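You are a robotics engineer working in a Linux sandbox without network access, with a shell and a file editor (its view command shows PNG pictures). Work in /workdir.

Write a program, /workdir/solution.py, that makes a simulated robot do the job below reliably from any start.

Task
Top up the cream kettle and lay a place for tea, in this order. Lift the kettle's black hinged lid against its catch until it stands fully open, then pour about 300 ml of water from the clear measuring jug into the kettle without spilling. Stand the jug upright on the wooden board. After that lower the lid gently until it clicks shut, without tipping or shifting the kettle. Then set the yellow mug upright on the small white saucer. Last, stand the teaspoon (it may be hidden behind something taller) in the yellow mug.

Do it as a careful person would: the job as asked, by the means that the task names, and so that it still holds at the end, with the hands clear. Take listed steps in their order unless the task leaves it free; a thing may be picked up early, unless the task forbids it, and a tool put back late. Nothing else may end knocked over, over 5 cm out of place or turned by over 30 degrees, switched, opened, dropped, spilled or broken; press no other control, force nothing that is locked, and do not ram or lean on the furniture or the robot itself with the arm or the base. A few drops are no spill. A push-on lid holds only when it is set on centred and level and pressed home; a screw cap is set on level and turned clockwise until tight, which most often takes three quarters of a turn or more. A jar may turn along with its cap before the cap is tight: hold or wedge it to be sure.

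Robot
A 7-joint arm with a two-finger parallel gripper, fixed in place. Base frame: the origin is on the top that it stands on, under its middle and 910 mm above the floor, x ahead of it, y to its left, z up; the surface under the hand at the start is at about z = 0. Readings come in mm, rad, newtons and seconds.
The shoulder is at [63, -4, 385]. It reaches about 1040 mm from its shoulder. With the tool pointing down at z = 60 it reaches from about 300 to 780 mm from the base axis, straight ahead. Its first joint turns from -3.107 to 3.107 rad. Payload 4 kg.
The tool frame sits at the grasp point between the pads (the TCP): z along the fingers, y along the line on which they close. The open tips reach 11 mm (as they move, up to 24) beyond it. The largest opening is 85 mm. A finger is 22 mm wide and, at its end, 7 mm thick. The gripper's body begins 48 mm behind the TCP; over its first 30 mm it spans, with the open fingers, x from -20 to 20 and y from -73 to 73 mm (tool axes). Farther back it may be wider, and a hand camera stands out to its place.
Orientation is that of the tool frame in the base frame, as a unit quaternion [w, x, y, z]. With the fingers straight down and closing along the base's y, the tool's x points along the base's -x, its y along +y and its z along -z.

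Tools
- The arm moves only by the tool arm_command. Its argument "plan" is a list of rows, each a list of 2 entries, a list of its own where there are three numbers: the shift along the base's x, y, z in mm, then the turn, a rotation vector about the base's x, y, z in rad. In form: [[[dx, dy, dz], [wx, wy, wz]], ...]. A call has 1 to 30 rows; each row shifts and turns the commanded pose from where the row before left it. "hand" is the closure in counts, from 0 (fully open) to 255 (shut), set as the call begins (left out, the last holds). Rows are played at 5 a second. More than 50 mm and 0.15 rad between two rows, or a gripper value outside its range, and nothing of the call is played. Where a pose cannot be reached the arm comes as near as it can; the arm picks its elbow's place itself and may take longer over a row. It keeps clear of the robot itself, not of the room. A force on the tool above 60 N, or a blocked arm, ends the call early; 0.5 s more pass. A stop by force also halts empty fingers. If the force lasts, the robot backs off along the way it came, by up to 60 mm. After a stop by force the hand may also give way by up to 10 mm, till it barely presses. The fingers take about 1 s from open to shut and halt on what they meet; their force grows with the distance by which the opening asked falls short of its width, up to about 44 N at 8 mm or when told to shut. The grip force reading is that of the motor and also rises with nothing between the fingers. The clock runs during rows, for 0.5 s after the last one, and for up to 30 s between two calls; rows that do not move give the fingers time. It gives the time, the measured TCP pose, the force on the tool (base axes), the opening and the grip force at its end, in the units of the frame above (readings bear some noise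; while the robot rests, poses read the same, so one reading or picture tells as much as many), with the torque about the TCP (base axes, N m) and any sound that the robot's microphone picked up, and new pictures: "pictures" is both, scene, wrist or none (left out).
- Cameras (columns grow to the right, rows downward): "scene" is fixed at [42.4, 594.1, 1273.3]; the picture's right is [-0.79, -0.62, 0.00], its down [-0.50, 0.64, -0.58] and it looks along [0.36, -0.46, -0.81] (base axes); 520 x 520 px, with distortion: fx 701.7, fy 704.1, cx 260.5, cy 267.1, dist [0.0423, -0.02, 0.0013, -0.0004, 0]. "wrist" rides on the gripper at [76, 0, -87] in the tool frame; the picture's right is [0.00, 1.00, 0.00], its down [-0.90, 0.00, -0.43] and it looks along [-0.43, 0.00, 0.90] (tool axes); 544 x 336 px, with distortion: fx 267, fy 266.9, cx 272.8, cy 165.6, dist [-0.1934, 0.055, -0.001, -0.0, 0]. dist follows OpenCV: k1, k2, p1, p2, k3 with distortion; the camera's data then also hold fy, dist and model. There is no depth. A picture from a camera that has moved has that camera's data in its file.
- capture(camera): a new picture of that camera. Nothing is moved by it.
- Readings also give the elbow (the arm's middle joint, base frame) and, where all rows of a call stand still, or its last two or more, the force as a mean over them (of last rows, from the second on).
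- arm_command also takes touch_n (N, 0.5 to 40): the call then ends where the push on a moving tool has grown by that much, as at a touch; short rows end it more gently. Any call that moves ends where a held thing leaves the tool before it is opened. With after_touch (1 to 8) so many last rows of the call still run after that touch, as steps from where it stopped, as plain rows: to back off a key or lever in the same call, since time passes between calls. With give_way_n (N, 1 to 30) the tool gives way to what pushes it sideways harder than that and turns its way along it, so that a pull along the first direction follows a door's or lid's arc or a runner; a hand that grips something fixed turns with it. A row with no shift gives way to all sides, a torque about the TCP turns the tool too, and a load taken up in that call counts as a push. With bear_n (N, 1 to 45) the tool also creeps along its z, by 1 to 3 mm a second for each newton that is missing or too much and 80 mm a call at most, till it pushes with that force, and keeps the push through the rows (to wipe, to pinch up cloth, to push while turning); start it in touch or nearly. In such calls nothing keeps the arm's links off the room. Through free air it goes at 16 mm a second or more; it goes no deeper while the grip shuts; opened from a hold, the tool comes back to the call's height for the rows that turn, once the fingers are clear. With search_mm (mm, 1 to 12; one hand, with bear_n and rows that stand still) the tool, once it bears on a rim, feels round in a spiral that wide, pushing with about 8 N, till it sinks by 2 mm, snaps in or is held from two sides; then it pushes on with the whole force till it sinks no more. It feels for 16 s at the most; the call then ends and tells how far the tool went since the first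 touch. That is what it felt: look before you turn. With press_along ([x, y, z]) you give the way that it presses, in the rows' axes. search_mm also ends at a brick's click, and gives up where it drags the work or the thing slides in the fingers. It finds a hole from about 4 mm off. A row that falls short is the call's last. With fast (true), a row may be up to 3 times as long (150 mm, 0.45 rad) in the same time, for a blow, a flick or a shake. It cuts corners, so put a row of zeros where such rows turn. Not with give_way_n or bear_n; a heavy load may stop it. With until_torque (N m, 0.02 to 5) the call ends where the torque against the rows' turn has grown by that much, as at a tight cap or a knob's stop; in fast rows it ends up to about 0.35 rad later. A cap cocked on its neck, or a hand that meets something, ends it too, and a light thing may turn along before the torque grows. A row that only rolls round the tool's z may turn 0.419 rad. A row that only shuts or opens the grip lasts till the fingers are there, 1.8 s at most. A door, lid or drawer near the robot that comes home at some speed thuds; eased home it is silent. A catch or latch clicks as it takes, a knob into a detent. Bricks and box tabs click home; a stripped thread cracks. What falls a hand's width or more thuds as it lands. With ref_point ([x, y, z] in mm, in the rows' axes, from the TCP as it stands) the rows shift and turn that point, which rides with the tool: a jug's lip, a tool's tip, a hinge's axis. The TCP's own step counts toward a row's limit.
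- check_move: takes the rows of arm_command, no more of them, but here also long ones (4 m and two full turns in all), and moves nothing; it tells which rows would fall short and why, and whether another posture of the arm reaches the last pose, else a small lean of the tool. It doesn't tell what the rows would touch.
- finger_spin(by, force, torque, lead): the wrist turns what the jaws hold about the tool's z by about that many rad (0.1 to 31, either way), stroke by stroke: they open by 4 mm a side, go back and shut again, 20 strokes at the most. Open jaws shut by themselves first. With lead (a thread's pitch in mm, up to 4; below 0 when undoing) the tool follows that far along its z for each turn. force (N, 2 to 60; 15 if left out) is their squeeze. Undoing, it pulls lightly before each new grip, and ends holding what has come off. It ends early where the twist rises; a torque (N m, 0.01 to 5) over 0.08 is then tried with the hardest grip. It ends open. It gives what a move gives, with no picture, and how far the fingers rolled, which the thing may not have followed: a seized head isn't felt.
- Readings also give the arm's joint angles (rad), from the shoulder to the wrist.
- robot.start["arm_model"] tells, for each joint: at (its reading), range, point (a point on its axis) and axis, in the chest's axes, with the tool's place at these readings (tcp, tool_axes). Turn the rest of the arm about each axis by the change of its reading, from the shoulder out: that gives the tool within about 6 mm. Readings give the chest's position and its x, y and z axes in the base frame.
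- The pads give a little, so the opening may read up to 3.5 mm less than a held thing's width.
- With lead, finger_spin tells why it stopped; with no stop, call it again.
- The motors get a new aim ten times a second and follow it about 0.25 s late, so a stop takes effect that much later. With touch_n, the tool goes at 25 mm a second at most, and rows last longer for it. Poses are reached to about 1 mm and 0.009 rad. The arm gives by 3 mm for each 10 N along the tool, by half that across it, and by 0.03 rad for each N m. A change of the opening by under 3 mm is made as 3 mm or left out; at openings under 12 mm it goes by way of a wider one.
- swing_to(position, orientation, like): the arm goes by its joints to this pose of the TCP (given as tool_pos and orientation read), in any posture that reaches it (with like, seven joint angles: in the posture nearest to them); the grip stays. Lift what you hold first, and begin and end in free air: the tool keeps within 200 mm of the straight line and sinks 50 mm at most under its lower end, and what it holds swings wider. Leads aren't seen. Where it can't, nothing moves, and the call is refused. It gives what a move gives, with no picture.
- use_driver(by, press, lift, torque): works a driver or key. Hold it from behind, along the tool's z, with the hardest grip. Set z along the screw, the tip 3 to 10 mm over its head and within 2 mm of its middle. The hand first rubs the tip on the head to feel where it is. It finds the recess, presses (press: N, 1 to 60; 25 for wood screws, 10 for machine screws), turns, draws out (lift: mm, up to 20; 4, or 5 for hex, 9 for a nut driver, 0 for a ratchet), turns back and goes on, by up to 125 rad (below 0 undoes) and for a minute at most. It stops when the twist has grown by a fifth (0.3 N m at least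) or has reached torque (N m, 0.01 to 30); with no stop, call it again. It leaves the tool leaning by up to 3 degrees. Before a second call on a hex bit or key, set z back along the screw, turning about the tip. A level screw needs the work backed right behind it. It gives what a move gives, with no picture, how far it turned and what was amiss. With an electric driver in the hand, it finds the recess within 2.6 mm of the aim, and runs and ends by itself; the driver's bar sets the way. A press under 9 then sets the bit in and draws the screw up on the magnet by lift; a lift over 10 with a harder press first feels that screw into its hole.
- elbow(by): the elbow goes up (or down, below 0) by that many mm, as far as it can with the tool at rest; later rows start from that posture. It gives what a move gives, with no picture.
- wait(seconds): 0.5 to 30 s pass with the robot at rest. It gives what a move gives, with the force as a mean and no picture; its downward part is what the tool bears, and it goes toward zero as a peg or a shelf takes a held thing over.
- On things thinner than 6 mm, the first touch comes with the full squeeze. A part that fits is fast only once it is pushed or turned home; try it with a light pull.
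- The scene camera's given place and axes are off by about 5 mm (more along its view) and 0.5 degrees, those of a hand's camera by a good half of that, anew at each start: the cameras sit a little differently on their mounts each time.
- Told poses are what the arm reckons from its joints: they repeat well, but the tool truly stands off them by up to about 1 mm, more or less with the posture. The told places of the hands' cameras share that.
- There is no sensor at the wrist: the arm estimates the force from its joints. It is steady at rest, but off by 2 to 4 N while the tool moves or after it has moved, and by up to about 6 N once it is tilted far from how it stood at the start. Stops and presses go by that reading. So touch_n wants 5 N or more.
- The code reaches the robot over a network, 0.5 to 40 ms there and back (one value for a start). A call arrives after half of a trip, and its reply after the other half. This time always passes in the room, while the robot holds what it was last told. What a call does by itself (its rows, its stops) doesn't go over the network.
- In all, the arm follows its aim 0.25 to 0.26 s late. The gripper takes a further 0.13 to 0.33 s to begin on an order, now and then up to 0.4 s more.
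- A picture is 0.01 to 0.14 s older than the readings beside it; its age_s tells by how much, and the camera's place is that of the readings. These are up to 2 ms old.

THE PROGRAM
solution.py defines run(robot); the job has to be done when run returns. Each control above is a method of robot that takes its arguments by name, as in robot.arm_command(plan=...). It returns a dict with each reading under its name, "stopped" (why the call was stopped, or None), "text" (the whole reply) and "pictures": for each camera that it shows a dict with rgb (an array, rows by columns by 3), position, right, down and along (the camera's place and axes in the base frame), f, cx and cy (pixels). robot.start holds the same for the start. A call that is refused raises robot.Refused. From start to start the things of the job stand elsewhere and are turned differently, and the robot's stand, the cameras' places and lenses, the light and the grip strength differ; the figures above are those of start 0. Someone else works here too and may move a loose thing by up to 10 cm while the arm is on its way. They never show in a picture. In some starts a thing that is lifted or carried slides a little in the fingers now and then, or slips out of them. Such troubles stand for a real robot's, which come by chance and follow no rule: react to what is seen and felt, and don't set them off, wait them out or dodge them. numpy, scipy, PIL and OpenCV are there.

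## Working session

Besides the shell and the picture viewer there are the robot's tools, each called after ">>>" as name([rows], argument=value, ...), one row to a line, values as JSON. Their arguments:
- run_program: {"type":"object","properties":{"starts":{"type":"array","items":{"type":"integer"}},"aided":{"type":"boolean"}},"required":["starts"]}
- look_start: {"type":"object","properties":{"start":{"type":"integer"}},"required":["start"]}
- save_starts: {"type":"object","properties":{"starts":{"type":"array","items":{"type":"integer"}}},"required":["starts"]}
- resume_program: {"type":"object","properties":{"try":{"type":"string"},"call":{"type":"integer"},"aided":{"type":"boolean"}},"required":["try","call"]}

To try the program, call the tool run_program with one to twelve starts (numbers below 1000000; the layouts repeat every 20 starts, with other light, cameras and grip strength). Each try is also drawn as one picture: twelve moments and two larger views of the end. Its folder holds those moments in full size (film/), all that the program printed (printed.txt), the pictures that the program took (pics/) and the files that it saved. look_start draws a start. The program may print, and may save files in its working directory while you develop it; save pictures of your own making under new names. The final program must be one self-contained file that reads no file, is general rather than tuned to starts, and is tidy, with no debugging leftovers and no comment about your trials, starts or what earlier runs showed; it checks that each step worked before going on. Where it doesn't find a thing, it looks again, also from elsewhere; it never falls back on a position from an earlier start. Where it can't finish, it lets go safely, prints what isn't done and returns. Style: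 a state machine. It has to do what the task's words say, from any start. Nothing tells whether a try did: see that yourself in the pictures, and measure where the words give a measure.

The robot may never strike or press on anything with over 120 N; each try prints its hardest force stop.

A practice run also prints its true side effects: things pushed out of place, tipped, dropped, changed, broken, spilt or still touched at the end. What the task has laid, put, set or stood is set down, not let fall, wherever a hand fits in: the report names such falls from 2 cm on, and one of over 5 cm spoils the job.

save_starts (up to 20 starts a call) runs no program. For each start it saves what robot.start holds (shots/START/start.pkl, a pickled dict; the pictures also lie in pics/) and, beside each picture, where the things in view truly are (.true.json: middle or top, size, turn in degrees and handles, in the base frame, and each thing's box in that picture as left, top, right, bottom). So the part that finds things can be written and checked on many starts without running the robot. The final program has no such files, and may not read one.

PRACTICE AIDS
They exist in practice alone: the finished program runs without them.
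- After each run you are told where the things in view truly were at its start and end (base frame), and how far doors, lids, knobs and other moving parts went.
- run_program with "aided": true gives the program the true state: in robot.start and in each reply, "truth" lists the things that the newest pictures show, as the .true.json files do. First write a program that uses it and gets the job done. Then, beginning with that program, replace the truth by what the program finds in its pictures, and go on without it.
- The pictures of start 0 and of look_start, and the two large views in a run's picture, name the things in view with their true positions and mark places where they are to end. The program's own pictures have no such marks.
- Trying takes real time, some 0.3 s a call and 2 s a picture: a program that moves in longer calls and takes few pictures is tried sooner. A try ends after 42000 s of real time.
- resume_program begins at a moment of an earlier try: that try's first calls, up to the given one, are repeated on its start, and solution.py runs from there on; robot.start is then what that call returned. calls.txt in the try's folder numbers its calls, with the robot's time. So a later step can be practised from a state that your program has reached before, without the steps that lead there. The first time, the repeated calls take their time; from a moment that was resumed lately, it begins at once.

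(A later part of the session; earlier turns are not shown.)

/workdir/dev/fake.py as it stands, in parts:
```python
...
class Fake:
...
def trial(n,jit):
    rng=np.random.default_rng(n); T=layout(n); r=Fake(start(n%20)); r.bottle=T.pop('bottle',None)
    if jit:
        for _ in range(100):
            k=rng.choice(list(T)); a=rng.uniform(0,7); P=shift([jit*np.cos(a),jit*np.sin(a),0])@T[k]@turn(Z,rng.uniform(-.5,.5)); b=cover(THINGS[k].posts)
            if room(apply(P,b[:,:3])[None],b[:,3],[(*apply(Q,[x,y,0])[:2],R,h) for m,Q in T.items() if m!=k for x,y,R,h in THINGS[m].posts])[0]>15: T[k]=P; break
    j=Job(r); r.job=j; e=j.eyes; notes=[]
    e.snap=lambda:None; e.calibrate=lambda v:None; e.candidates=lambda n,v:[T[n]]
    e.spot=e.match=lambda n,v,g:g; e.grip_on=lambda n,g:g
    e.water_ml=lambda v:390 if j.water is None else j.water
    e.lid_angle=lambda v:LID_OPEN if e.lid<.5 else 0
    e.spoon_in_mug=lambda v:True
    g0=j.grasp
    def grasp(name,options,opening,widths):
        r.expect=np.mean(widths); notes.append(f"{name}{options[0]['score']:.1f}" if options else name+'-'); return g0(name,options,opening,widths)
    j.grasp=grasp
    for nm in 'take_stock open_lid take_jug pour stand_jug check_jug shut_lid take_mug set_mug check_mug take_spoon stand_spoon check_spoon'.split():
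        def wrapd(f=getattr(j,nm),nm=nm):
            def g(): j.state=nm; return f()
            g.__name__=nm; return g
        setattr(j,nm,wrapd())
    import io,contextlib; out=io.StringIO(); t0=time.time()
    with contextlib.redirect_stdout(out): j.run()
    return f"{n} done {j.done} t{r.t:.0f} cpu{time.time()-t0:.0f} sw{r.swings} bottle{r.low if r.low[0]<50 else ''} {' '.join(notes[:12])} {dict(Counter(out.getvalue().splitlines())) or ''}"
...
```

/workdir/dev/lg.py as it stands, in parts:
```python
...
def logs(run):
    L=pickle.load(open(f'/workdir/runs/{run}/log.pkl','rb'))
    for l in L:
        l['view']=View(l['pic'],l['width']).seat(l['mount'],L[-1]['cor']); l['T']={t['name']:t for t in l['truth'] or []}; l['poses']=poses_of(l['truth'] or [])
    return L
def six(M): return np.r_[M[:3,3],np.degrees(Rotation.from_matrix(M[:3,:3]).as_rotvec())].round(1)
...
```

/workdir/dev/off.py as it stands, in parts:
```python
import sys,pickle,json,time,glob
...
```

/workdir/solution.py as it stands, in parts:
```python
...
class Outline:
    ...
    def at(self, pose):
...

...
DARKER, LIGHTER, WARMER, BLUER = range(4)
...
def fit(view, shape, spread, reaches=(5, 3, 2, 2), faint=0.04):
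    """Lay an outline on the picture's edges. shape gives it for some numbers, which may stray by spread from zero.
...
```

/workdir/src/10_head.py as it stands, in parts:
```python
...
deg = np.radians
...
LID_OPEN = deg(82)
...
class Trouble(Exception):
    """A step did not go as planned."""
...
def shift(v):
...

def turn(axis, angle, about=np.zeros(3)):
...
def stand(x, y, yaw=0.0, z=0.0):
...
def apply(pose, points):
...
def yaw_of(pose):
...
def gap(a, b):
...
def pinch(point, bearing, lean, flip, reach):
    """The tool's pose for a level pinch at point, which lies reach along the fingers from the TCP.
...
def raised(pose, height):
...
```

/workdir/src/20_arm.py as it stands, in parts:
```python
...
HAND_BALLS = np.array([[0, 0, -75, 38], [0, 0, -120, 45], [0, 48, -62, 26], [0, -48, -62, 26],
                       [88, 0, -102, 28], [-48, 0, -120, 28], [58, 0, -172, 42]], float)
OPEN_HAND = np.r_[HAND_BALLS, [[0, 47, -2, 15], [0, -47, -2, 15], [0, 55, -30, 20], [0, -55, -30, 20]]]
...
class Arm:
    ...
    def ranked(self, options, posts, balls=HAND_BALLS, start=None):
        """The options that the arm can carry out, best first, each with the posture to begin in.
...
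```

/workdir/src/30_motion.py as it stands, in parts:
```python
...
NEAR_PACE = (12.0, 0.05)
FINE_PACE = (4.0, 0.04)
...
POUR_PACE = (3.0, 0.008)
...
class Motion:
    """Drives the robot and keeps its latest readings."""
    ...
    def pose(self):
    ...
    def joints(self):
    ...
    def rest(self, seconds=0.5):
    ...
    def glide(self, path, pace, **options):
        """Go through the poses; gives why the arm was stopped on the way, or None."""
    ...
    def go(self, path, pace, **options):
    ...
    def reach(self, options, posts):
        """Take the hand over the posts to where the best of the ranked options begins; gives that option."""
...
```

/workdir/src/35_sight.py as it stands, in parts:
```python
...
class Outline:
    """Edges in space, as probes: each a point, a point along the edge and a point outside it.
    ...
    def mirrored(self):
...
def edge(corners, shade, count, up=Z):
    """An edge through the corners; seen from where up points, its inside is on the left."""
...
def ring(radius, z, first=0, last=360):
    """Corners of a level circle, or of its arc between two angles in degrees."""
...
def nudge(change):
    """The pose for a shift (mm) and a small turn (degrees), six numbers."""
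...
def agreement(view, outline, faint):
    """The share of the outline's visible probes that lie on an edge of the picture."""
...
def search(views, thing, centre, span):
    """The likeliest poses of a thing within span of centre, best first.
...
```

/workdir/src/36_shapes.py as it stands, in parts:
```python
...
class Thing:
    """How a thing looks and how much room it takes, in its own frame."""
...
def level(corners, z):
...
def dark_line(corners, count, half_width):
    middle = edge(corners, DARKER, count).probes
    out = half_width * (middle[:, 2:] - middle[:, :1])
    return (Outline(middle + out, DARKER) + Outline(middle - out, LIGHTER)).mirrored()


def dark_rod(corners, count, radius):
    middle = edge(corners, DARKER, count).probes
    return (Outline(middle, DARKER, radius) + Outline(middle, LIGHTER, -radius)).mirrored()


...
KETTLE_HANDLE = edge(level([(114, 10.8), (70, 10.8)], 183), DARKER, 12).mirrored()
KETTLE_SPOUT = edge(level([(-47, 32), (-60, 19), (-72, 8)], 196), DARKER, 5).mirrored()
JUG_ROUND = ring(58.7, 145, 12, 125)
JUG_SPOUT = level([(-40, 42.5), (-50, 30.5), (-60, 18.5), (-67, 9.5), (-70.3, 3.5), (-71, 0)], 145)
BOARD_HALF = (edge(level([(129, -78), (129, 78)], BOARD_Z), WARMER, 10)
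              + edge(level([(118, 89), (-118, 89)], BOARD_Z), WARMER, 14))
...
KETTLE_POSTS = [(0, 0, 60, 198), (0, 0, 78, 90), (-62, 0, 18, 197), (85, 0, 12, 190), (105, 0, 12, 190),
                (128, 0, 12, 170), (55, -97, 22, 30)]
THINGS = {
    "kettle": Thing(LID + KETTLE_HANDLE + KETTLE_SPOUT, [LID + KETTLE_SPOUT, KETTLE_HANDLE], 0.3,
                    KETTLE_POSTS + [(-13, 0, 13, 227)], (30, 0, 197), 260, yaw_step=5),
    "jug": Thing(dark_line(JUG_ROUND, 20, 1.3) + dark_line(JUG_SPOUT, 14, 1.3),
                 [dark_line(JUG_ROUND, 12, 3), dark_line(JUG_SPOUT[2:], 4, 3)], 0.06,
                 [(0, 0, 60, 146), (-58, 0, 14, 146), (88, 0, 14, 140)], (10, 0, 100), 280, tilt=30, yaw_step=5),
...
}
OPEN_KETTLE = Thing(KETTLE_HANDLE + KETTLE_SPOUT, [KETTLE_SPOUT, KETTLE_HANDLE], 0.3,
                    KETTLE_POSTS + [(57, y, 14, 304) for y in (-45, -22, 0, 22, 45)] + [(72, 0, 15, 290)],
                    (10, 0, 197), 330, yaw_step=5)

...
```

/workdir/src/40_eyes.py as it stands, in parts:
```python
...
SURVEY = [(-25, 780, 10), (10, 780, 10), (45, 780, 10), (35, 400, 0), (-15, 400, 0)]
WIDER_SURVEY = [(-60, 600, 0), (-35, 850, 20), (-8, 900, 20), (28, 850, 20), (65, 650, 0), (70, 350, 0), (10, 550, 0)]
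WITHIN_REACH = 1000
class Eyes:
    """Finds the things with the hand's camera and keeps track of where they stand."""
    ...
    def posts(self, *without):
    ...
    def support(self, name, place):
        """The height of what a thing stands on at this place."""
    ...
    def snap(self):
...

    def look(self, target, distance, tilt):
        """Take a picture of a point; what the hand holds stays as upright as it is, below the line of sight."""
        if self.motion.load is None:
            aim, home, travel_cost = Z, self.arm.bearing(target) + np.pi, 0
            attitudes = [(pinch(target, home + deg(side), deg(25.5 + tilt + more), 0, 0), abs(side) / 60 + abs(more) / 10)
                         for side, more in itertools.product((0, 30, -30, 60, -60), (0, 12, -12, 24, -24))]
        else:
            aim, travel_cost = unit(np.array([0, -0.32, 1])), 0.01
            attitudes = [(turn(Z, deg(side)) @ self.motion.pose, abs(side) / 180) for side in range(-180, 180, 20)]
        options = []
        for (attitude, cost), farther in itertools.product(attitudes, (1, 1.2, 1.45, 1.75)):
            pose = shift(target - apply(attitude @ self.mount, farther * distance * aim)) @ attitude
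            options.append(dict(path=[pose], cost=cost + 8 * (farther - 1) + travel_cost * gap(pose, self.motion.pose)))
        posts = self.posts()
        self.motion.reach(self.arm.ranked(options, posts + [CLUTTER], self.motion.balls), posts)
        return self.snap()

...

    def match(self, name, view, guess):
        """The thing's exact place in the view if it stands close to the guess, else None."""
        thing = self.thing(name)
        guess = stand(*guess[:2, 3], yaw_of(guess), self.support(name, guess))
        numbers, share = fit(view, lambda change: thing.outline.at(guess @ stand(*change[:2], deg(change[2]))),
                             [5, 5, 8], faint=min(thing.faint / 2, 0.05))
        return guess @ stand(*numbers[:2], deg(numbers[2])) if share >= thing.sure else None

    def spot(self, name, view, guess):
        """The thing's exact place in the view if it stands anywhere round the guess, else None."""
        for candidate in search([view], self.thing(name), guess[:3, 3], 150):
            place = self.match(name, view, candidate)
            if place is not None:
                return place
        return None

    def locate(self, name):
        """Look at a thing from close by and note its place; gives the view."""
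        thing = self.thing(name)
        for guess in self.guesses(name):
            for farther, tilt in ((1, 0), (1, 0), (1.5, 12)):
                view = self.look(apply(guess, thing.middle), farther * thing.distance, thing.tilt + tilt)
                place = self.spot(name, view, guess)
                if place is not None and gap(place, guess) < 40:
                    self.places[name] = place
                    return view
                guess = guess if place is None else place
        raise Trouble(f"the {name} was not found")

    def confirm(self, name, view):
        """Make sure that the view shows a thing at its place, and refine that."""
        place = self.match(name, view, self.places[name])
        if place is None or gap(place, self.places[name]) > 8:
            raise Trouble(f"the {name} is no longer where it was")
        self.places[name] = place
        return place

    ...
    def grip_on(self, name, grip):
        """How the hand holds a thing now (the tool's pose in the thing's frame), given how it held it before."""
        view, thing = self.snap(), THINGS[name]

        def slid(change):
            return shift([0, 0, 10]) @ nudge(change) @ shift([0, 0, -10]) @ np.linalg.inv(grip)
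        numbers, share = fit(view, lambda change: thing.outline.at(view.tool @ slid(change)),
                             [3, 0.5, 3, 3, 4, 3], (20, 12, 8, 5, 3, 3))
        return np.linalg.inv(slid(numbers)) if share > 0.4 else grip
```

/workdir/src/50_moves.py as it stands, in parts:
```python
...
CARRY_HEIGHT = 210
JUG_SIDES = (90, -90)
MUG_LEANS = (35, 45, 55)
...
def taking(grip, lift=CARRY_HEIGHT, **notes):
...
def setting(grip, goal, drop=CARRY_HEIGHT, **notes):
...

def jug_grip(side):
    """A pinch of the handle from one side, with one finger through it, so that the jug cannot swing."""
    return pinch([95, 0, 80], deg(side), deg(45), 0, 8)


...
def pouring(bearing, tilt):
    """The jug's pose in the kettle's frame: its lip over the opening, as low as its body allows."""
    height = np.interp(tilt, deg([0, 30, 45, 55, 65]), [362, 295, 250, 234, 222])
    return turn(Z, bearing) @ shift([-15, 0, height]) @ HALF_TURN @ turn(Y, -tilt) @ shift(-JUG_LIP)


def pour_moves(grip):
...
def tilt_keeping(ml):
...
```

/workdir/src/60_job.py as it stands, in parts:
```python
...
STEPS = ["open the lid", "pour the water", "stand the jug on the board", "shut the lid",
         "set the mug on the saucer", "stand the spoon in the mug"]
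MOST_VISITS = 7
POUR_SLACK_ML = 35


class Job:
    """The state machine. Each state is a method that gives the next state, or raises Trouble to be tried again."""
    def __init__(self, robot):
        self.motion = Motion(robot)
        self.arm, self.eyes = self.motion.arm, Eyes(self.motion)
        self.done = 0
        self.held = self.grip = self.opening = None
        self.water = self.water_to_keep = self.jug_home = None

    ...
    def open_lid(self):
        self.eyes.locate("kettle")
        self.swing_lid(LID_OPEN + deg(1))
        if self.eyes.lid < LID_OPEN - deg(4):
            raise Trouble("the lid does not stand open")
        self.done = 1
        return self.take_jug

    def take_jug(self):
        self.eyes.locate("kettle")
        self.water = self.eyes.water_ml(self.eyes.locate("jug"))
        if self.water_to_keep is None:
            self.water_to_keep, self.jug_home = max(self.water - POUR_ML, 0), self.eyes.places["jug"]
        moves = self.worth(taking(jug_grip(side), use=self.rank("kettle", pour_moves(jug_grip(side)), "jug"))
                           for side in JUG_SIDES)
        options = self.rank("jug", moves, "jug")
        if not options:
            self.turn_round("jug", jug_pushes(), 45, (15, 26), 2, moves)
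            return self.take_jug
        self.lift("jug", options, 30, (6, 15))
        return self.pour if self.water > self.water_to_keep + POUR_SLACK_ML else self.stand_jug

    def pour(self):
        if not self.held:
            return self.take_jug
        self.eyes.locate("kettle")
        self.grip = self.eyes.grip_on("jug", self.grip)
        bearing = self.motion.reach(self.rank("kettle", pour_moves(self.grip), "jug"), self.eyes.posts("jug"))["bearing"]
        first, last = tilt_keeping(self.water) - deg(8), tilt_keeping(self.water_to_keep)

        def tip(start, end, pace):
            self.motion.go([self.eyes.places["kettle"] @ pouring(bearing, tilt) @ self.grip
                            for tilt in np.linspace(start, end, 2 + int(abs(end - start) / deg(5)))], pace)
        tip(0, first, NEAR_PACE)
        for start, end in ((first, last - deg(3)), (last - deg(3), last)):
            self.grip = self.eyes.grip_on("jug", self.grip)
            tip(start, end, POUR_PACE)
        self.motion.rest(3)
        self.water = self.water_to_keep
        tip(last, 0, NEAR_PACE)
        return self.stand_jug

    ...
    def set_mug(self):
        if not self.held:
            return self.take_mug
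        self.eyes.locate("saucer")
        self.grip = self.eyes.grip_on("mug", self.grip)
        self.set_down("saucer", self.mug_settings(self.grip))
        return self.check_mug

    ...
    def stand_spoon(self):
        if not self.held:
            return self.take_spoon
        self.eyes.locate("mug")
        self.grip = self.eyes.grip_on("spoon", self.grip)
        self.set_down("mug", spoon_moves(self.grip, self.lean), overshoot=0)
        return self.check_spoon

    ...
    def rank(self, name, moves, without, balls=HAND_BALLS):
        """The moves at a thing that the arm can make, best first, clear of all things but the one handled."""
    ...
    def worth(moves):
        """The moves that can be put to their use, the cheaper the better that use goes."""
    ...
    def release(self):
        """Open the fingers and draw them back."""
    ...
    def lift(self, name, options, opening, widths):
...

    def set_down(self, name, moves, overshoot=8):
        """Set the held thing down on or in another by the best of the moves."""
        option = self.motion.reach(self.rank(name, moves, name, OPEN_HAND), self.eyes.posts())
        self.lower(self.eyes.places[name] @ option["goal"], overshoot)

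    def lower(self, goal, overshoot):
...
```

View /workdir/view/a.png

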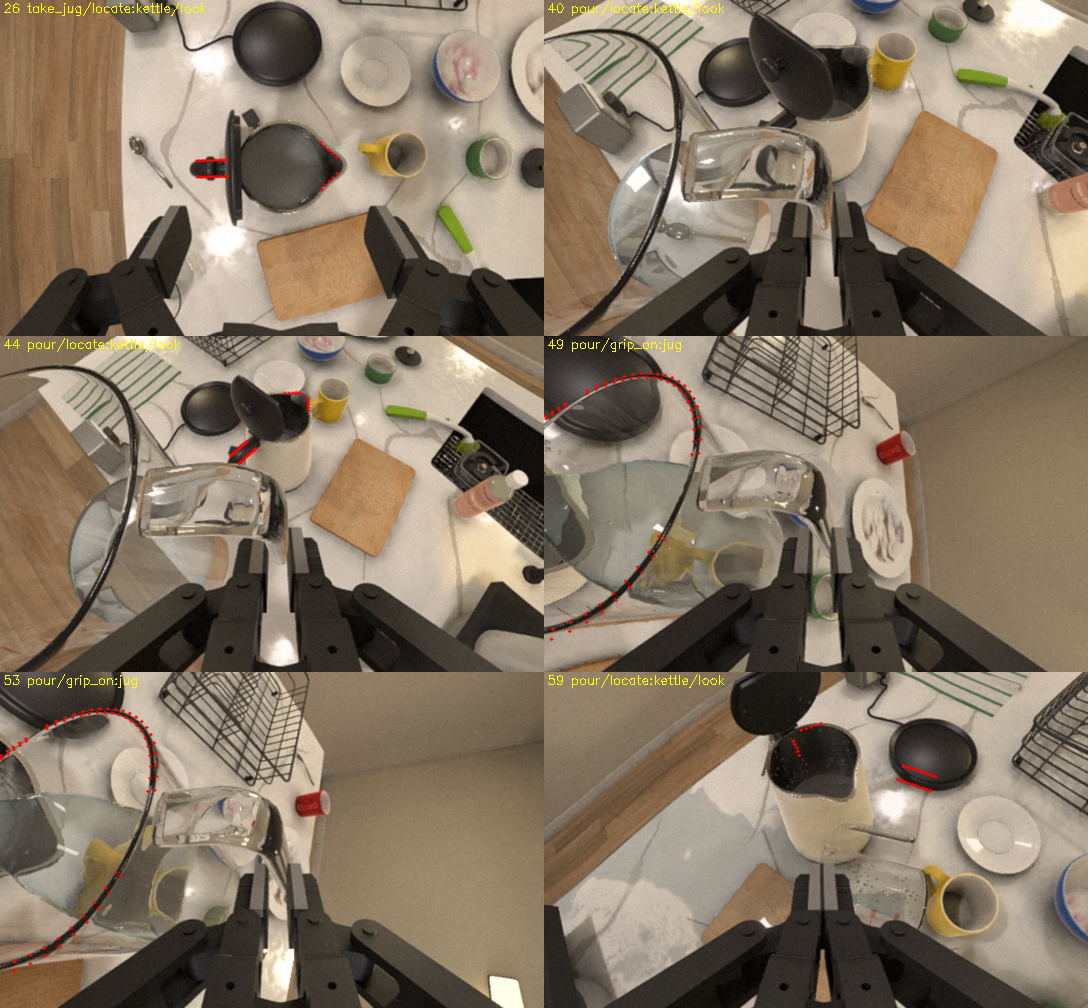

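```bash
cd /workdir && python3 - <<'E'
import re
def sub(f,a,b,n=1):
    s=open(f).read(); assert a in s,(f,a); open(f,'w').write(s.replace(a,b) if n==0 else s.replace(a,b,n))
S='src/36_shapes.py'
sub(S,'''    return (Outline(middle + out, DARKER) + Outline(middle - out, LIGHTER)).mirrored()''','''    return Outline(middle + out, DARKER) + Outline(middle - out, LIGHTER)''')
sub(S,'''    return (Outline(middle, DARKER, radius) + Outline(middle, LIGHTER, -radius)).mirrored()''','''    return Outline(middle, DARKER, radius) + Outline(middle, LIGHTER, -radius)''')
sub(S,'''JUG_ROUND = ring(58.7, 145, 12, 125)
JUG_SPOUT = level([(-40, 42.5), (-50, 30.5), (-60, 18.5), (-67, 9.5), (-70.3, 3.5), (-71, 0)], 145)
''','''KETTLE_OPENING = edge(ring(54.5, 196, 35, 130), DARKER, 16).mirrored()
JUG_ROUND = ring(58.6, 144, 0, 125)
JUG_SPOUT = [(-40, 42.3, 144), (-49.5, 31.4, 143.6), (-59, 19.5, 144.6), (-65.6, 10, 146.1), (-68.7, 3.6, 147.1), (-69.4, 0, 147.3)]
''')
sub(S,'''    "jug": Thing(dark_line(JUG_ROUND, 20, 1.3) + dark_line(JUG_SPOUT, 14, 1.3),
                 [dark_line(JUG_ROUND, 12, 3), dark_line(JUG_SPOUT[2:], 4, 3)], 0.06,''','''    "jug": Thing((dark_rod(JUG_ROUND, 22, 0.85) + dark_rod(JUG_SPOUT, 14, 0.85)).mirrored(),
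                 [dark_line(JUG_ROUND[10:], 12, 3).mirrored(), dark_line(JUG_SPOUT[2:], 4, 3).mirrored()], 0.06,''')
sub(S,'''OPEN_KETTLE = Thing(KETTLE_HANDLE + KETTLE_SPOUT, [KETTLE_SPOUT, KETTLE_HANDLE], 0.3,
                    KETTLE_POSTS + [(57, y, 14, 304) for y in (-45, -22, 0, 22, 45)] + [(72, 0, 15, 290)],
                    (10, 0, 197), 330, yaw_step=5)''','''OPEN_KETTLE = Thing(KETTLE_OPENING + KETTLE_SPOUT + dark_rod([(114, 0, 182), (84, 0, 182)], 6, 10.5),
                    [KETTLE_OPENING, KETTLE_SPOUT], 0.3,
                    KETTLE_POSTS + [(57, y, 14, 304) for y in (-45, -22, 0, 22, 45)] + [(72, 0, 15, 290)],
                    (-10, 0, 197), 330, sure=0.6, yaw_step=5)''')
E='src/40_eyes.py'
sub(E,'WIDER_SURVEY = [(-60, 600, 0), (-35, 850, 20)','WIDER_SURVEY = [(-42, 600, 0), (-30, 850, 20)')
sub(E,'''    def look(self, target, distance, tilt):
        """Take a picture of a point; what the hand holds stays as upright as it is, below the line of sight."""
''','''    def look(self, target, distance, tilt, near=None):
        """Take a picture of a point. What the hand holds stays as upright as it is, and near the given pose."""
        near = self.motion.pose if near is None else near
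''')
sub(E,'''[(turn(Z, deg(side)) @ self.motion.pose, abs(side) / 180)''','''[(turn(Z, deg(side)) @ near, abs(side) / 180)''')
sub(E,'''travel_cost * gap(pose, self.motion.pose)''','''travel_cost * gap(pose, near)''')
sub(E,'''    def match(self, name, view, guess):
        """The thing's exact place in the view if it stands close to the guess, else None."""
        thing = self.thing(name)
        guess = stand(*guess[:2, 3], yaw_of(guess), self.support(name, guess))
        numbers, share = fit(view, lambda change: thing.outline.at(guess @ stand(*change[:2], deg(change[2]))),
                             [5, 5, 8], faint=min(thing.faint / 2, 0.05))
        return guess @ stand(*numbers[:2], deg(numbers[2])) if share >= thing.sure else None

    def spot(self, name, view, guess):
        """The thing's exact place in the view if it stands anywhere round the guess, else None."""
        for candidate in search([view], self.thing(name), guess[:3, 3], 150):
            place = self.match(name, view, candidate)
            if place is not None:
                return place
        return None

    def locate(self, name):
''','''    def match(self, name, view, guesses):
        """The thing's exact place in the view if it stands close to one of the guesses, else None."""
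        thing, best, most = self.thing(name), None, self.thing(name).sure
        for guess in guesses:
            place = stand(*guess[:2, 3], yaw_of(guess), self.support(name, guess))
            numbers, share = fit(view, lambda change: thing.outline.at(place @ stand(*change[:2], deg(change[2]))),
                                 [5, 5, 8], faint=min(thing.faint / 2, 0.05))
            if share > most:
                best, most = place @ stand(*numbers[:2], deg(numbers[2])), share
        return best

    def locate(self, name, near=None):
''')
sub(E,'''farther * thing.distance, thing.tilt + tilt)
                place = self.spot(name, view, guess)''','''farther * thing.distance, thing.tilt + tilt, near)
                place = self.match(name, view, [guess] + search([view], thing, guess[:3, 3], 150))''')
sub(E,'''self.match(name, view, self.places[name])''','''self.match(name, view, [self.places[name]])''')
sub(E,'''        view, thing = self.snap(), THINGS[name]

        def slid(change):
            return shift([0, 0, 10]) @ nudge(change) @ shift([0, 0, -10]) @ np.linalg.inv(grip)
        numbers, share = fit(view, lambda change: thing.outline.at(view.tool @ slid(change)),
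                             [3, 0.5, 3, 3, 4, 3], (20, 12, 8, 5, 3, 3))
        return np.linalg.inv(slid(numbers)) if share > 0.4 else grip
''','''        view, thing = self.snap(), THINGS[name]

        def slid(change):
            return shift([0, 0, 10]) @ nudge(change) @ shift([0, 0, -10]) @ np.linalg.inv(grip)
        numbers, share = fit(view, lambda change: thing.outline.at(view.tool @ slid(change)),
                             [4, 0.6, 4, 4, 4, 4], (24, 24, 12, 8, 5, 3, 3), 0.1)
        return np.linalg.inv(slid(numbers)) if share > 0.4 else grip
''')
M='src/50_moves.py'
sub(M,'JUG_SIDES = (90, -90)','JUG_GRIPS = list(itertools.product((90, -90), (55, 60, 65)))')
sub(M,'''def jug_grip(side):''','''def jug_grip(side, lean):''')
sub(M,'''pinch([95, 0, 80], deg(side), deg(45), 0, 8)''','''pinch([96, 0, 80], deg(side), deg(lean), 0, 10 - 0.6 * (lean - 55))''')
sub(M,'[362, 295, 250, 234, 222]','[385, 320, 270, 240, 226]')
J='src/60_job.py'
sub(J,'''        moves = self.worth(taking(jug_grip(side), use=self.rank("kettle", pour_moves(jug_grip(side)), "jug"))
                           for side in JUG_SIDES)''','''        moves = self.worth(taking(grip, use=self.rank("kettle", pour_moves(grip), "jug"))
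                           for grip in itertools.starmap(jug_grip, JUG_GRIPS))''')
sub(J,'self.lift("jug", options, 30, (6, 15))','self.lift("jug", options, 21, (6, 15))')
sub(J,'''        self.eyes.locate("kettle")
        self.grip = self.eyes.grip_on("jug", self.grip)
        bearing = self.motion.reach(self.rank("kettle", pour_moves(self.grip), "jug"), self.eyes.posts("jug"))["bearing"]
        first, last = tilt_keeping(self.water) - deg(8), tilt_keeping(self.water_to_keep)

        def tip(start, end, pace):
            self.motion.go([self.eyes.places["kettle"] @ pouring(bearing, tilt) @ self.grip
                            for tilt in np.linspace(start, end, 2 + int(abs(end - start) / deg(5)))], pace)
        tip(0, first, NEAR_PACE)
        for start, end in ((first, last - deg(3)), (last - deg(3), last)):
            self.grip = self.eyes.grip_on("jug", self.grip)
            tip(start, end, POUR_PACE)
        self.motion.rest(3)
        self.water = self.water_to_keep
        tip(last, 0, NEAR_PACE)
        return self.stand_jug
''','''        planned = self.rank("kettle", pour_moves(self.grip), "jug")
        self.eyes.locate("kettle", planned[0]["path"][0] if planned else None)
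        self.check_grip()
        bearing = self.motion.reach(self.rank("kettle", pour_moves(self.grip), "jug"), self.eyes.posts())["bearing"]
        first, last = tilt_keeping(self.water) - deg(8), tilt_keeping(self.water_to_keep)
        try:
            for tilt, pace in ((first, NEAR_PACE), (last - deg(3), POUR_PACE), (last, POUR_PACE)):
                self.tip(bearing, tilt, pace)
            self.motion.rest(3)
            self.water, self.done = self.water_to_keep, 2
        finally:
            self.tip(bearing, deg(45), NEAR_PACE)
            self.tip(bearing, 0, NEAR_PACE)
        return self.stand_jug
''')
sub(J,'''        self.grip = self.eyes.grip_on("jug", self.grip)
        clear_side''','''        self.check_grip()
        clear_side''')
sub(J,'''        self.grip = self.eyes.grip_on("mug", self.grip)''','''        self.check_grip()''')
sub(J,'''        self.grip = self.eyes.grip_on("spoon", self.grip)''','''        self.check_grip()''')
sub(J,'''        self.held = self.grip = self.opening = None
''','''        self.held = self.grip = self.origin = self.lean = self.opening = None
''')
sub(J,'''    def set_down(self, name, moves, overshoot=8):''','''    def check_grip(self):
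        """Make sure that the fingers still hold their thing, and see how it sits in them now."""
        if self.motion.width < EMPTY_WIDTH:
            raise Trouble(f"the {self.held} slipped out of the fingers")
        self.grip = self.eyes.grip_on(self.held, self.grip)

    def tip(self, bearing, tilt, pace):
        """Take the jug over the kettle from the tilt that it has to another."""
        self.check_grip()
        now = np.arccos(np.clip((self.motion.pose @ np.linalg.inv(self.grip))[2, 2], -1, 1))
        self.motion.go([self.eyes.places["kettle"] @ pouring(bearing, step) @ self.grip
                        for step in np.linspace(now, tilt, 2 + int(abs(tilt - now) / deg(5)))], pace)

    def set_down(self, name, moves, overshoot=8):''')
sub(J,'''        if not self.held:
            self.release()

    def give_up(self):
        print("Not done:", ", ".join(STEPS[self.done:]))
''','''        """Get the hand up and clear, with its thing if it still has that."""
        if self.held and self.motion.width < EMPTY_WIDTH:
            under = self.motion.pose @ np.linalg.inv(self.grip)
            self.eyes.places[self.held] = stand(*under[:2, 3], yaw_of(under))
            self.held = None
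        if self.held:
            height = (self.motion.pose @ np.linalg.inv(self.grip))[2, 3]
            self.motion.glide([raised(self.motion.pose, max(CARRY_HEIGHT - height, 10))], NEAR_PACE)
        else:
            self.release()

    def give_up(self):
        """Put back what the hand holds, and tell what is left to do."""
        if self.held:
            try:
                back = dict(path=self.origin @ np.array(setting(self.grip, np.eye(4))["own"]))
                self.motion.reach(self.arm.ranked([back], self.eyes.posts()), self.eyes.posts())
                self.lower(self.origin, 8)
            except Trouble:
                self.motion.glide([raised(self.motion.pose, -self.motion.pose[2, 3])], FINE_PACE, touch_n=7)
                self.release()
        print("Not done:", ", ".join(STEPS[self.done:]))
''')
sub(J,'POUR_SLACK_ML = 35\n','POUR_SLACK_ML = 35\nEMPTY_WIDTH = 1.5\n')
sub('dev/fake.py',"e.spot=e.match=lambda n,v,g:g;","e.match=lambda n,v,g:g[0]; globals()['search']=lambda *a:[];")
E
cat > dev/t.py <<'E'
exec(open('/workdir/dev/lg.py').read())
class M: pass
e=Eyes.__new__(Eyes); e.places={}; e.lid=LID_OPEN
K=None
for l in logs('009_start4'):
    K=l['poses'].get('kettle',K)
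    if 'locate:kettle' in l['tag'] and l['lid']>.7:
        v=l['view']; c=search([v],OPEN_KETTLE,K[:3,3],150); r=e.match('kettle',v,c); r2=e.match('kettle',v,[K])
        f=lambda r: None if r is None else (six(np.linalg.inv(K)@r)[[0,1,5]],agreement(v,OPEN_KETTLE.outline.at(r),.05).round(2))
        print(l['n'],apply(np.linalg.inv(K),v.camera[:3,3]).round(),f(r),f(r2))
E
python3 dev/t.py; export OMP_NUM_THREADS=1 OPENBLAS_NUM_THREADS=1; time python3 dev/fake.py 0 20
```

```text
26 [ 11.   0. 531.] (array([0.5, 0.9, 0.1]), np.float64(0.78)) (array([0.5, 0.9, 0.1]), np.float64(0.78))
40 [157. 142. 462.] None None
42 [158. 142. 463.] None None
44 [227. 213. 594.] (array([1.7, 2.8, 0.9]), np.float64(0.78)) (array([1.4, 2.7, 1. ]), np.float64(0.74))
59 [-215.   81.  446.] (array([-3.5,  1.1, -0. ]), np.float64(0.67)) (array([-3.3,  1. , -0. ]), np.float64(0.69))
62 [-234.   45.  445.] (array([-3.4,  0.8, -0.8]), np.float64(0.74)) (array([-3.3,  0.8, -0.8]), np.float64(0.74))
64 [-99.  61. 445.] (array([-1.7,  0.3, -0.4]), np.float64(0.71)) (array([-1.6,  0.3, -0.4]), np.float64(0.71))
66 [-202.  102.  568.] (array([-2.5,  2.3,  1.7]), np.float64(0.76)) (array([-2.6,  2. ,  1.5]), np.float64(0.7))
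69 [-122.   55.  445.] (array([ -2.8,   0.7, 170.8]), np.float64(0.75)) (array([-2.1,  0.5, -0.4]), np.float64(0.77))
71 [-124.   55.  445.] (array([ -2.3,   0.4, 177.7]), np.float64(0.65)) (array([-2.1,  0.3, -0.6]), np.float64(0.71))
73 [-183.  212.  568.] (array([0. , 4.9, 1.5]), np.float64(0.87)) (array([0.1, 4.8, 1.3]), np.float64(0.87))
76 [-348.   63.  447.] None None
78 [-348.   66.  446.] None None
80 [-260.  134.  569.] (array([ -76. , -140.8,  -10. ]), np.float64(0.91)) None
83 [-192.  -86.  497.] None (array([-2.3, -0.8, -1.3]), np.float64(0.61))
85 [-239. -142.  443.] (array([-2.9, -0.5, -1.5]), np.float64(0.62)) (array([-2.9, -0.5, -1.6]), np.float64(0.62))
87 [-273.   29.  568.] (array([ -3.2,   1.3, 175.7]), np.float64(0.85)) (array([-0. ,  1.2,  1. ]), np.float64(0.71))
90 [-140.  -20.  447.] (array([  -3.6,    0.1, -179.8]), np.float64(0.88)) (array([-2.4, -0.2, -1.4]), np.float64(0.85))
92 [-140.  -20.  445.] (array([ -3.4,  -0. , 173.2]), np.float64(0.86)) (array([-2.3, -0.4,  0.7]), np.float64(0.72))
94 [-225.  100.  568.] (array([-4.2,  1.4,  1.1]), np.float64(0.67)) (array([-4.1,  1.4,  1. ]), np.float64(0.65))
97 [-113.   56.  446.] (array([-2.4,  0.4,  2.3]), np.float64(0.74)) (array([-2. ,  0.3, -0.4]), np.float64(0.67))
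99 [-129.  115.  446.] (array([1.8, 4.2, 3.8]), np.float64(0.7)) (array([-1.1,  2.5,  0.3]), np.float64(0.63))
101 [-124.  136.  567.] (array([ -1.9,   3.3, 171.3]), np.float64(0.67)) (array([1.6, 4.1, 2.9]), np.float64(0.82))
0 done 6 t341 cpu7 sw1 bottle kettle3.9 jug9.1 jug5.1 kettle3.9 mug8.0 spoon12.0 spoon8.1 
1 done 6 t349 cpu7 sw1 bottle(29, 'stand_jug', array([325., 317., 305.]), array([ 0.2, -0.8, -0.6])) kettle3.7 jug11.9 jug8.0 kettle3.8 mug8.1 spoon12.0 spoon8.1 
2 done 2 t177 cpu3 sw0 bottle kettle3.9 jug11.9 jug8.0 {"stand_jug: it is out of the arm's reach": 7, 'Not done: stand the jug on the board, shut the lid, set the mug on the saucer, stand the spoon in the mug': 1}
3 done 6 t326 cpu6 sw0 bottle kettle3.9 jug10.9 jug7.1 kettle3.9 mug8.1 spoon7.2 
4 done 6 t310 cpu5 sw0 bottle(25, 'stand_jug', array([ 239., -414.,  307.]), array([ 0.7,  0.4, -0.6])) kettle3.9 jug6.4 kettle3.9 mug8.1 spoon6.6 
5 done 6 t305 cpu4 sw2 bottle kettle3.9 jug6.9 kettle3.9 mug8.1 spoon7.8 
6 done 6 t352 cpu6 sw1 bottle kettle3.9 jug11.6 jug7.8 kettle3.9 mug8.1 spoon8.1 
7 done 6 t375 cpu7 sw3 bottle(4, 'take_jug', array([269., 229., 428.]), array([ 0.8,  0. , -0.6])) kettle3.9 jug9.5 jug5.5 kettle3.8 mug8.1 spoon11.9 spoon8.1 
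8 done 6 t316 cpu6 sw0 bottle(45, 'take_stock', array([356., -93., 489.]), array([ 0.4, -0.1, -0.9])) kettle3.9 jug12.0 jug8.0 kettle3.9 mug8.1 spoon8.0 
9 done 6 t376 cpu7 sw0 bottle(24, 'stand_jug', array([ 212., -360.,  306.]), array([ 0.8,  0.3, -0.6])) kettle3.9 jug10.2 jug6.3 kettle3.8 mug8.1 spoon7.9 spoon6.9 
10 done 6 t317 cpu6 sw1 bottle(25, 'stand_jug', array([ 181., -322.,  307.]), array([ 0.6,  0.6, -0.6])) kettle3.9 jug9.5 jug5.5 kettle3.9 mug8.1 spoon8.1 
11 done 1 t170 cpu7 sw1 bottle(21, 'take_jug', array([219., 593., 396.]), array([ 0.7,  0. , -0.7])) kettle3.9 jug9.5 jug6.0 {'pour: no way to carry it was found': 7, 'Not done: pour the water, stand the jug on the board, shut the lid, set the mug on the saucer, stand the spoon in the mug': 1}
12 done 6 t320 cpu6 sw0 bottle kettle3.9 jug6.6 kettle3.9 mug8.1 spoon9.9 spoon8.1 
13 done 6 t331 cpu5 sw2 bottle kettle3.9 jug11.7 jug7.7 kettle3.9 mug8.1 spoon5.6 
14 done 6 t334 cpu6 sw0 bottle kettle3.8 jug6.2 kettle3.6 mug8.1 spoon12.0 spoon8.1 
15 done 6 t377 cpu7 sw2 bottle kettle3.9 jug7.6 jug6.5 kettle3.9 mug8.1 spoon12.0 spoon8.1 
16 done 6 t350 cpu5 sw2 bottle kettle3.9 jug11.0 jug7.1 kettle3.9 mug8.1 spoon7.0 
17 done 2 t167 cpu4 sw0 bottle kettle3.7 jug11.8 jug7.9 {"stand_jug: it is out of the arm's reach": 7, 'Not done: stand the jug on the board, shut the lid, set the mug on the saucer, stand the spoon in the mug': 1}
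18 done 6 t319 cpu5 sw1 bottle kettle3.9 jug11.6 jug7.6 kettle3.9 mug8.1 spoon8.1 
19 done 1 t124 cpu4 sw0 bottle kettle3.9 jug6.6 {'pour: no way to carry it was found': 7, 'Not done: pour the water, stand the jug on the board, shut the lid, set the mug on the saucer, stand the spoon in the mug': 1}
real	1m0.460s
user	1m53.148s
sys	0m0.116s
```

```bash
cd /workdir && cat > dev/t.py <<'E'
import sys
src=open('/workdir/dev/fake.py').read().split("if __name__")[0]
exec(src)
oc=Motion.carry
def carry(self,options,posts):
    try: return oc(self,options,posts)
    except Trouble:
        if not getattr(self,'told',0):
            self.told=1
            print('from',self.pose[:3,3].round(),self.pose[:3,2].round(2),self.joints.round(2),'n',len(options),file=sys.stderr)
            for o in options[:14]: print('  ',o['path'][0][:3,3].round(),o['path'][0][:3,2].round(2),o['posture'].round(2),round(o['score'],1),file=sys.stderr)
        raise
Motion.carry=carry
osd=Job.set_down
def sd(self,name,moves,**k):
    if name=='board' and not getattr(self,'told',0):
        self.told=1
        P=self.eyes.places; print({k:(v[:2,3].round(),round(np.degrees(yaw_of(v)))) for k,v in P.items()},file=sys.stderr)
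        for b in (OPEN_HAND,HAND_BALLS):
            print([(round(np.degrees(yaw_of(o['path'][2]@np.linalg.inv(self.grip)))),round(o['score'],1)) for o in self.rank(name,moves,name,b)],file=sys.stderr)
        opts=[dict(move, path=self.eyes.places[name] @ np.array(move["own"])) for move in moves]
        print('no posts',len(self.arm.ranked(opts,[],HAND_BALLS)),six(self.grip),file=sys.stderr)
    return osd(self,name,moves,**k)
Job.set_down=sd
def six(M): return np.r_[M[:3,3],M[:3,2]].round(2)
for n in (2,17,11,19): print(trial(n,0)[:100],file=sys.stderr)
E
export OMP_NUM_THREADS=1 OPENBLAS_NUM_THREADS=1; python3 dev/t.py 2>&1 | sed 's/np.float64//g; s/array//g'
```

```text
2 done 2 t177 cpu3 sw0 bottle kettle3.9 jug11.9 jug8.0 {"stand_jug: it is out of the arm's reach": 7
17 done 2 t167 cpu4 sw0 bottle kettle3.7 jug11.8 jug7.9 {"stand_jug: it is out of the arm's reach": 
from [270. 471. 308.] [ 0.73 -0.37 -0.57] [ 1.62  0.87  0.04  1.27  0.78  1.57 -2.29] n 9
   [319. 470. 327.] [ 0.49  0.65 -0.57] [ 1.23  0.34  0.05  2.31 -0.43 -0.49  0.23] 2.7
   [351. 506. 327.] [ 0.65  0.5  -0.57] [ 1.31  0.45 -0.01  2.09 -1.16 -0.57  0.69] 2.4
   [297. 428. 327.] [ 0.31  0.76 -0.57] [ 0.93  0.27 -0.    2.45 -2.74  0.56  2.94] 2.0
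   [297. 428. 327.] [ 0.31  0.76 -0.57] [ 0.96  0.26  0.04  2.45  0.43 -0.56 -0.22] 2.0
   [391. 532. 327.] [ 0.75  0.32 -0.57] [ 1.35  0.58  0.01  1.82 -1.62 -0.72  0.97] 1.8
   [288. 381. 327.] [ 0.1   0.81 -0.57] [ 0.58  0.26  0.01  2.46  1.2  -0.74 -0.48] 1.7
   [288. 381. 327.] [ 0.1   0.81 -0.57] [ 0.57  0.26 -0.01  2.47 -1.95  0.74  2.67] 1.7
   [290. 333. 327.] [-0.11  0.81 -0.57] [ 0.27  0.33 -0.03  2.34 -1.39  0.96  2.56] 1.2
   [288. 381. 327.] [ 0.1   0.81 -0.57] [-0.29  0.55 -1.17  2.44  0.52 -0.3   0.28] 1.0
11 done 1 t170 cpu8 sw1 bottle(21, 'take_jug', ([219., 593., 396.]), ([ 0.7,  0. , -0.7]))
from [493. 184. 308.] [ 0.38 -0.72 -0.57] [ 0.98  0.73  0.11  1.58  0.8   1.39 -2.35] n 4
   [592. 166. 327.] [ 0.82 -0.03 -0.57] [ 0.81  0.41  0.33  2.2  -0.91 -0.45  0.42] 2.5
   [545. 159. 327.] [ 0.8   0.18 -0.57] [ 0.42  0.29  0.03  2.4  -0.28 -0.52  0.13] 2.3
   [463. 111. 327.] [ 0.6   0.56 -0.57] [-1.23  0.73 -1.41  2.46 -0.07 -0.19  0.98] 0.4
   [435.  73. 327.] [ 0.43  0.69 -0.57] [-0.56  0.33 -0.03  2.34 -1.27  1.02  2.57] 0.2
19 done 1 t124 cpu4 sw0 bottle kettle3.9 jug6.6 {'pour: no way to carry it was found': 7, 'Not done:
```

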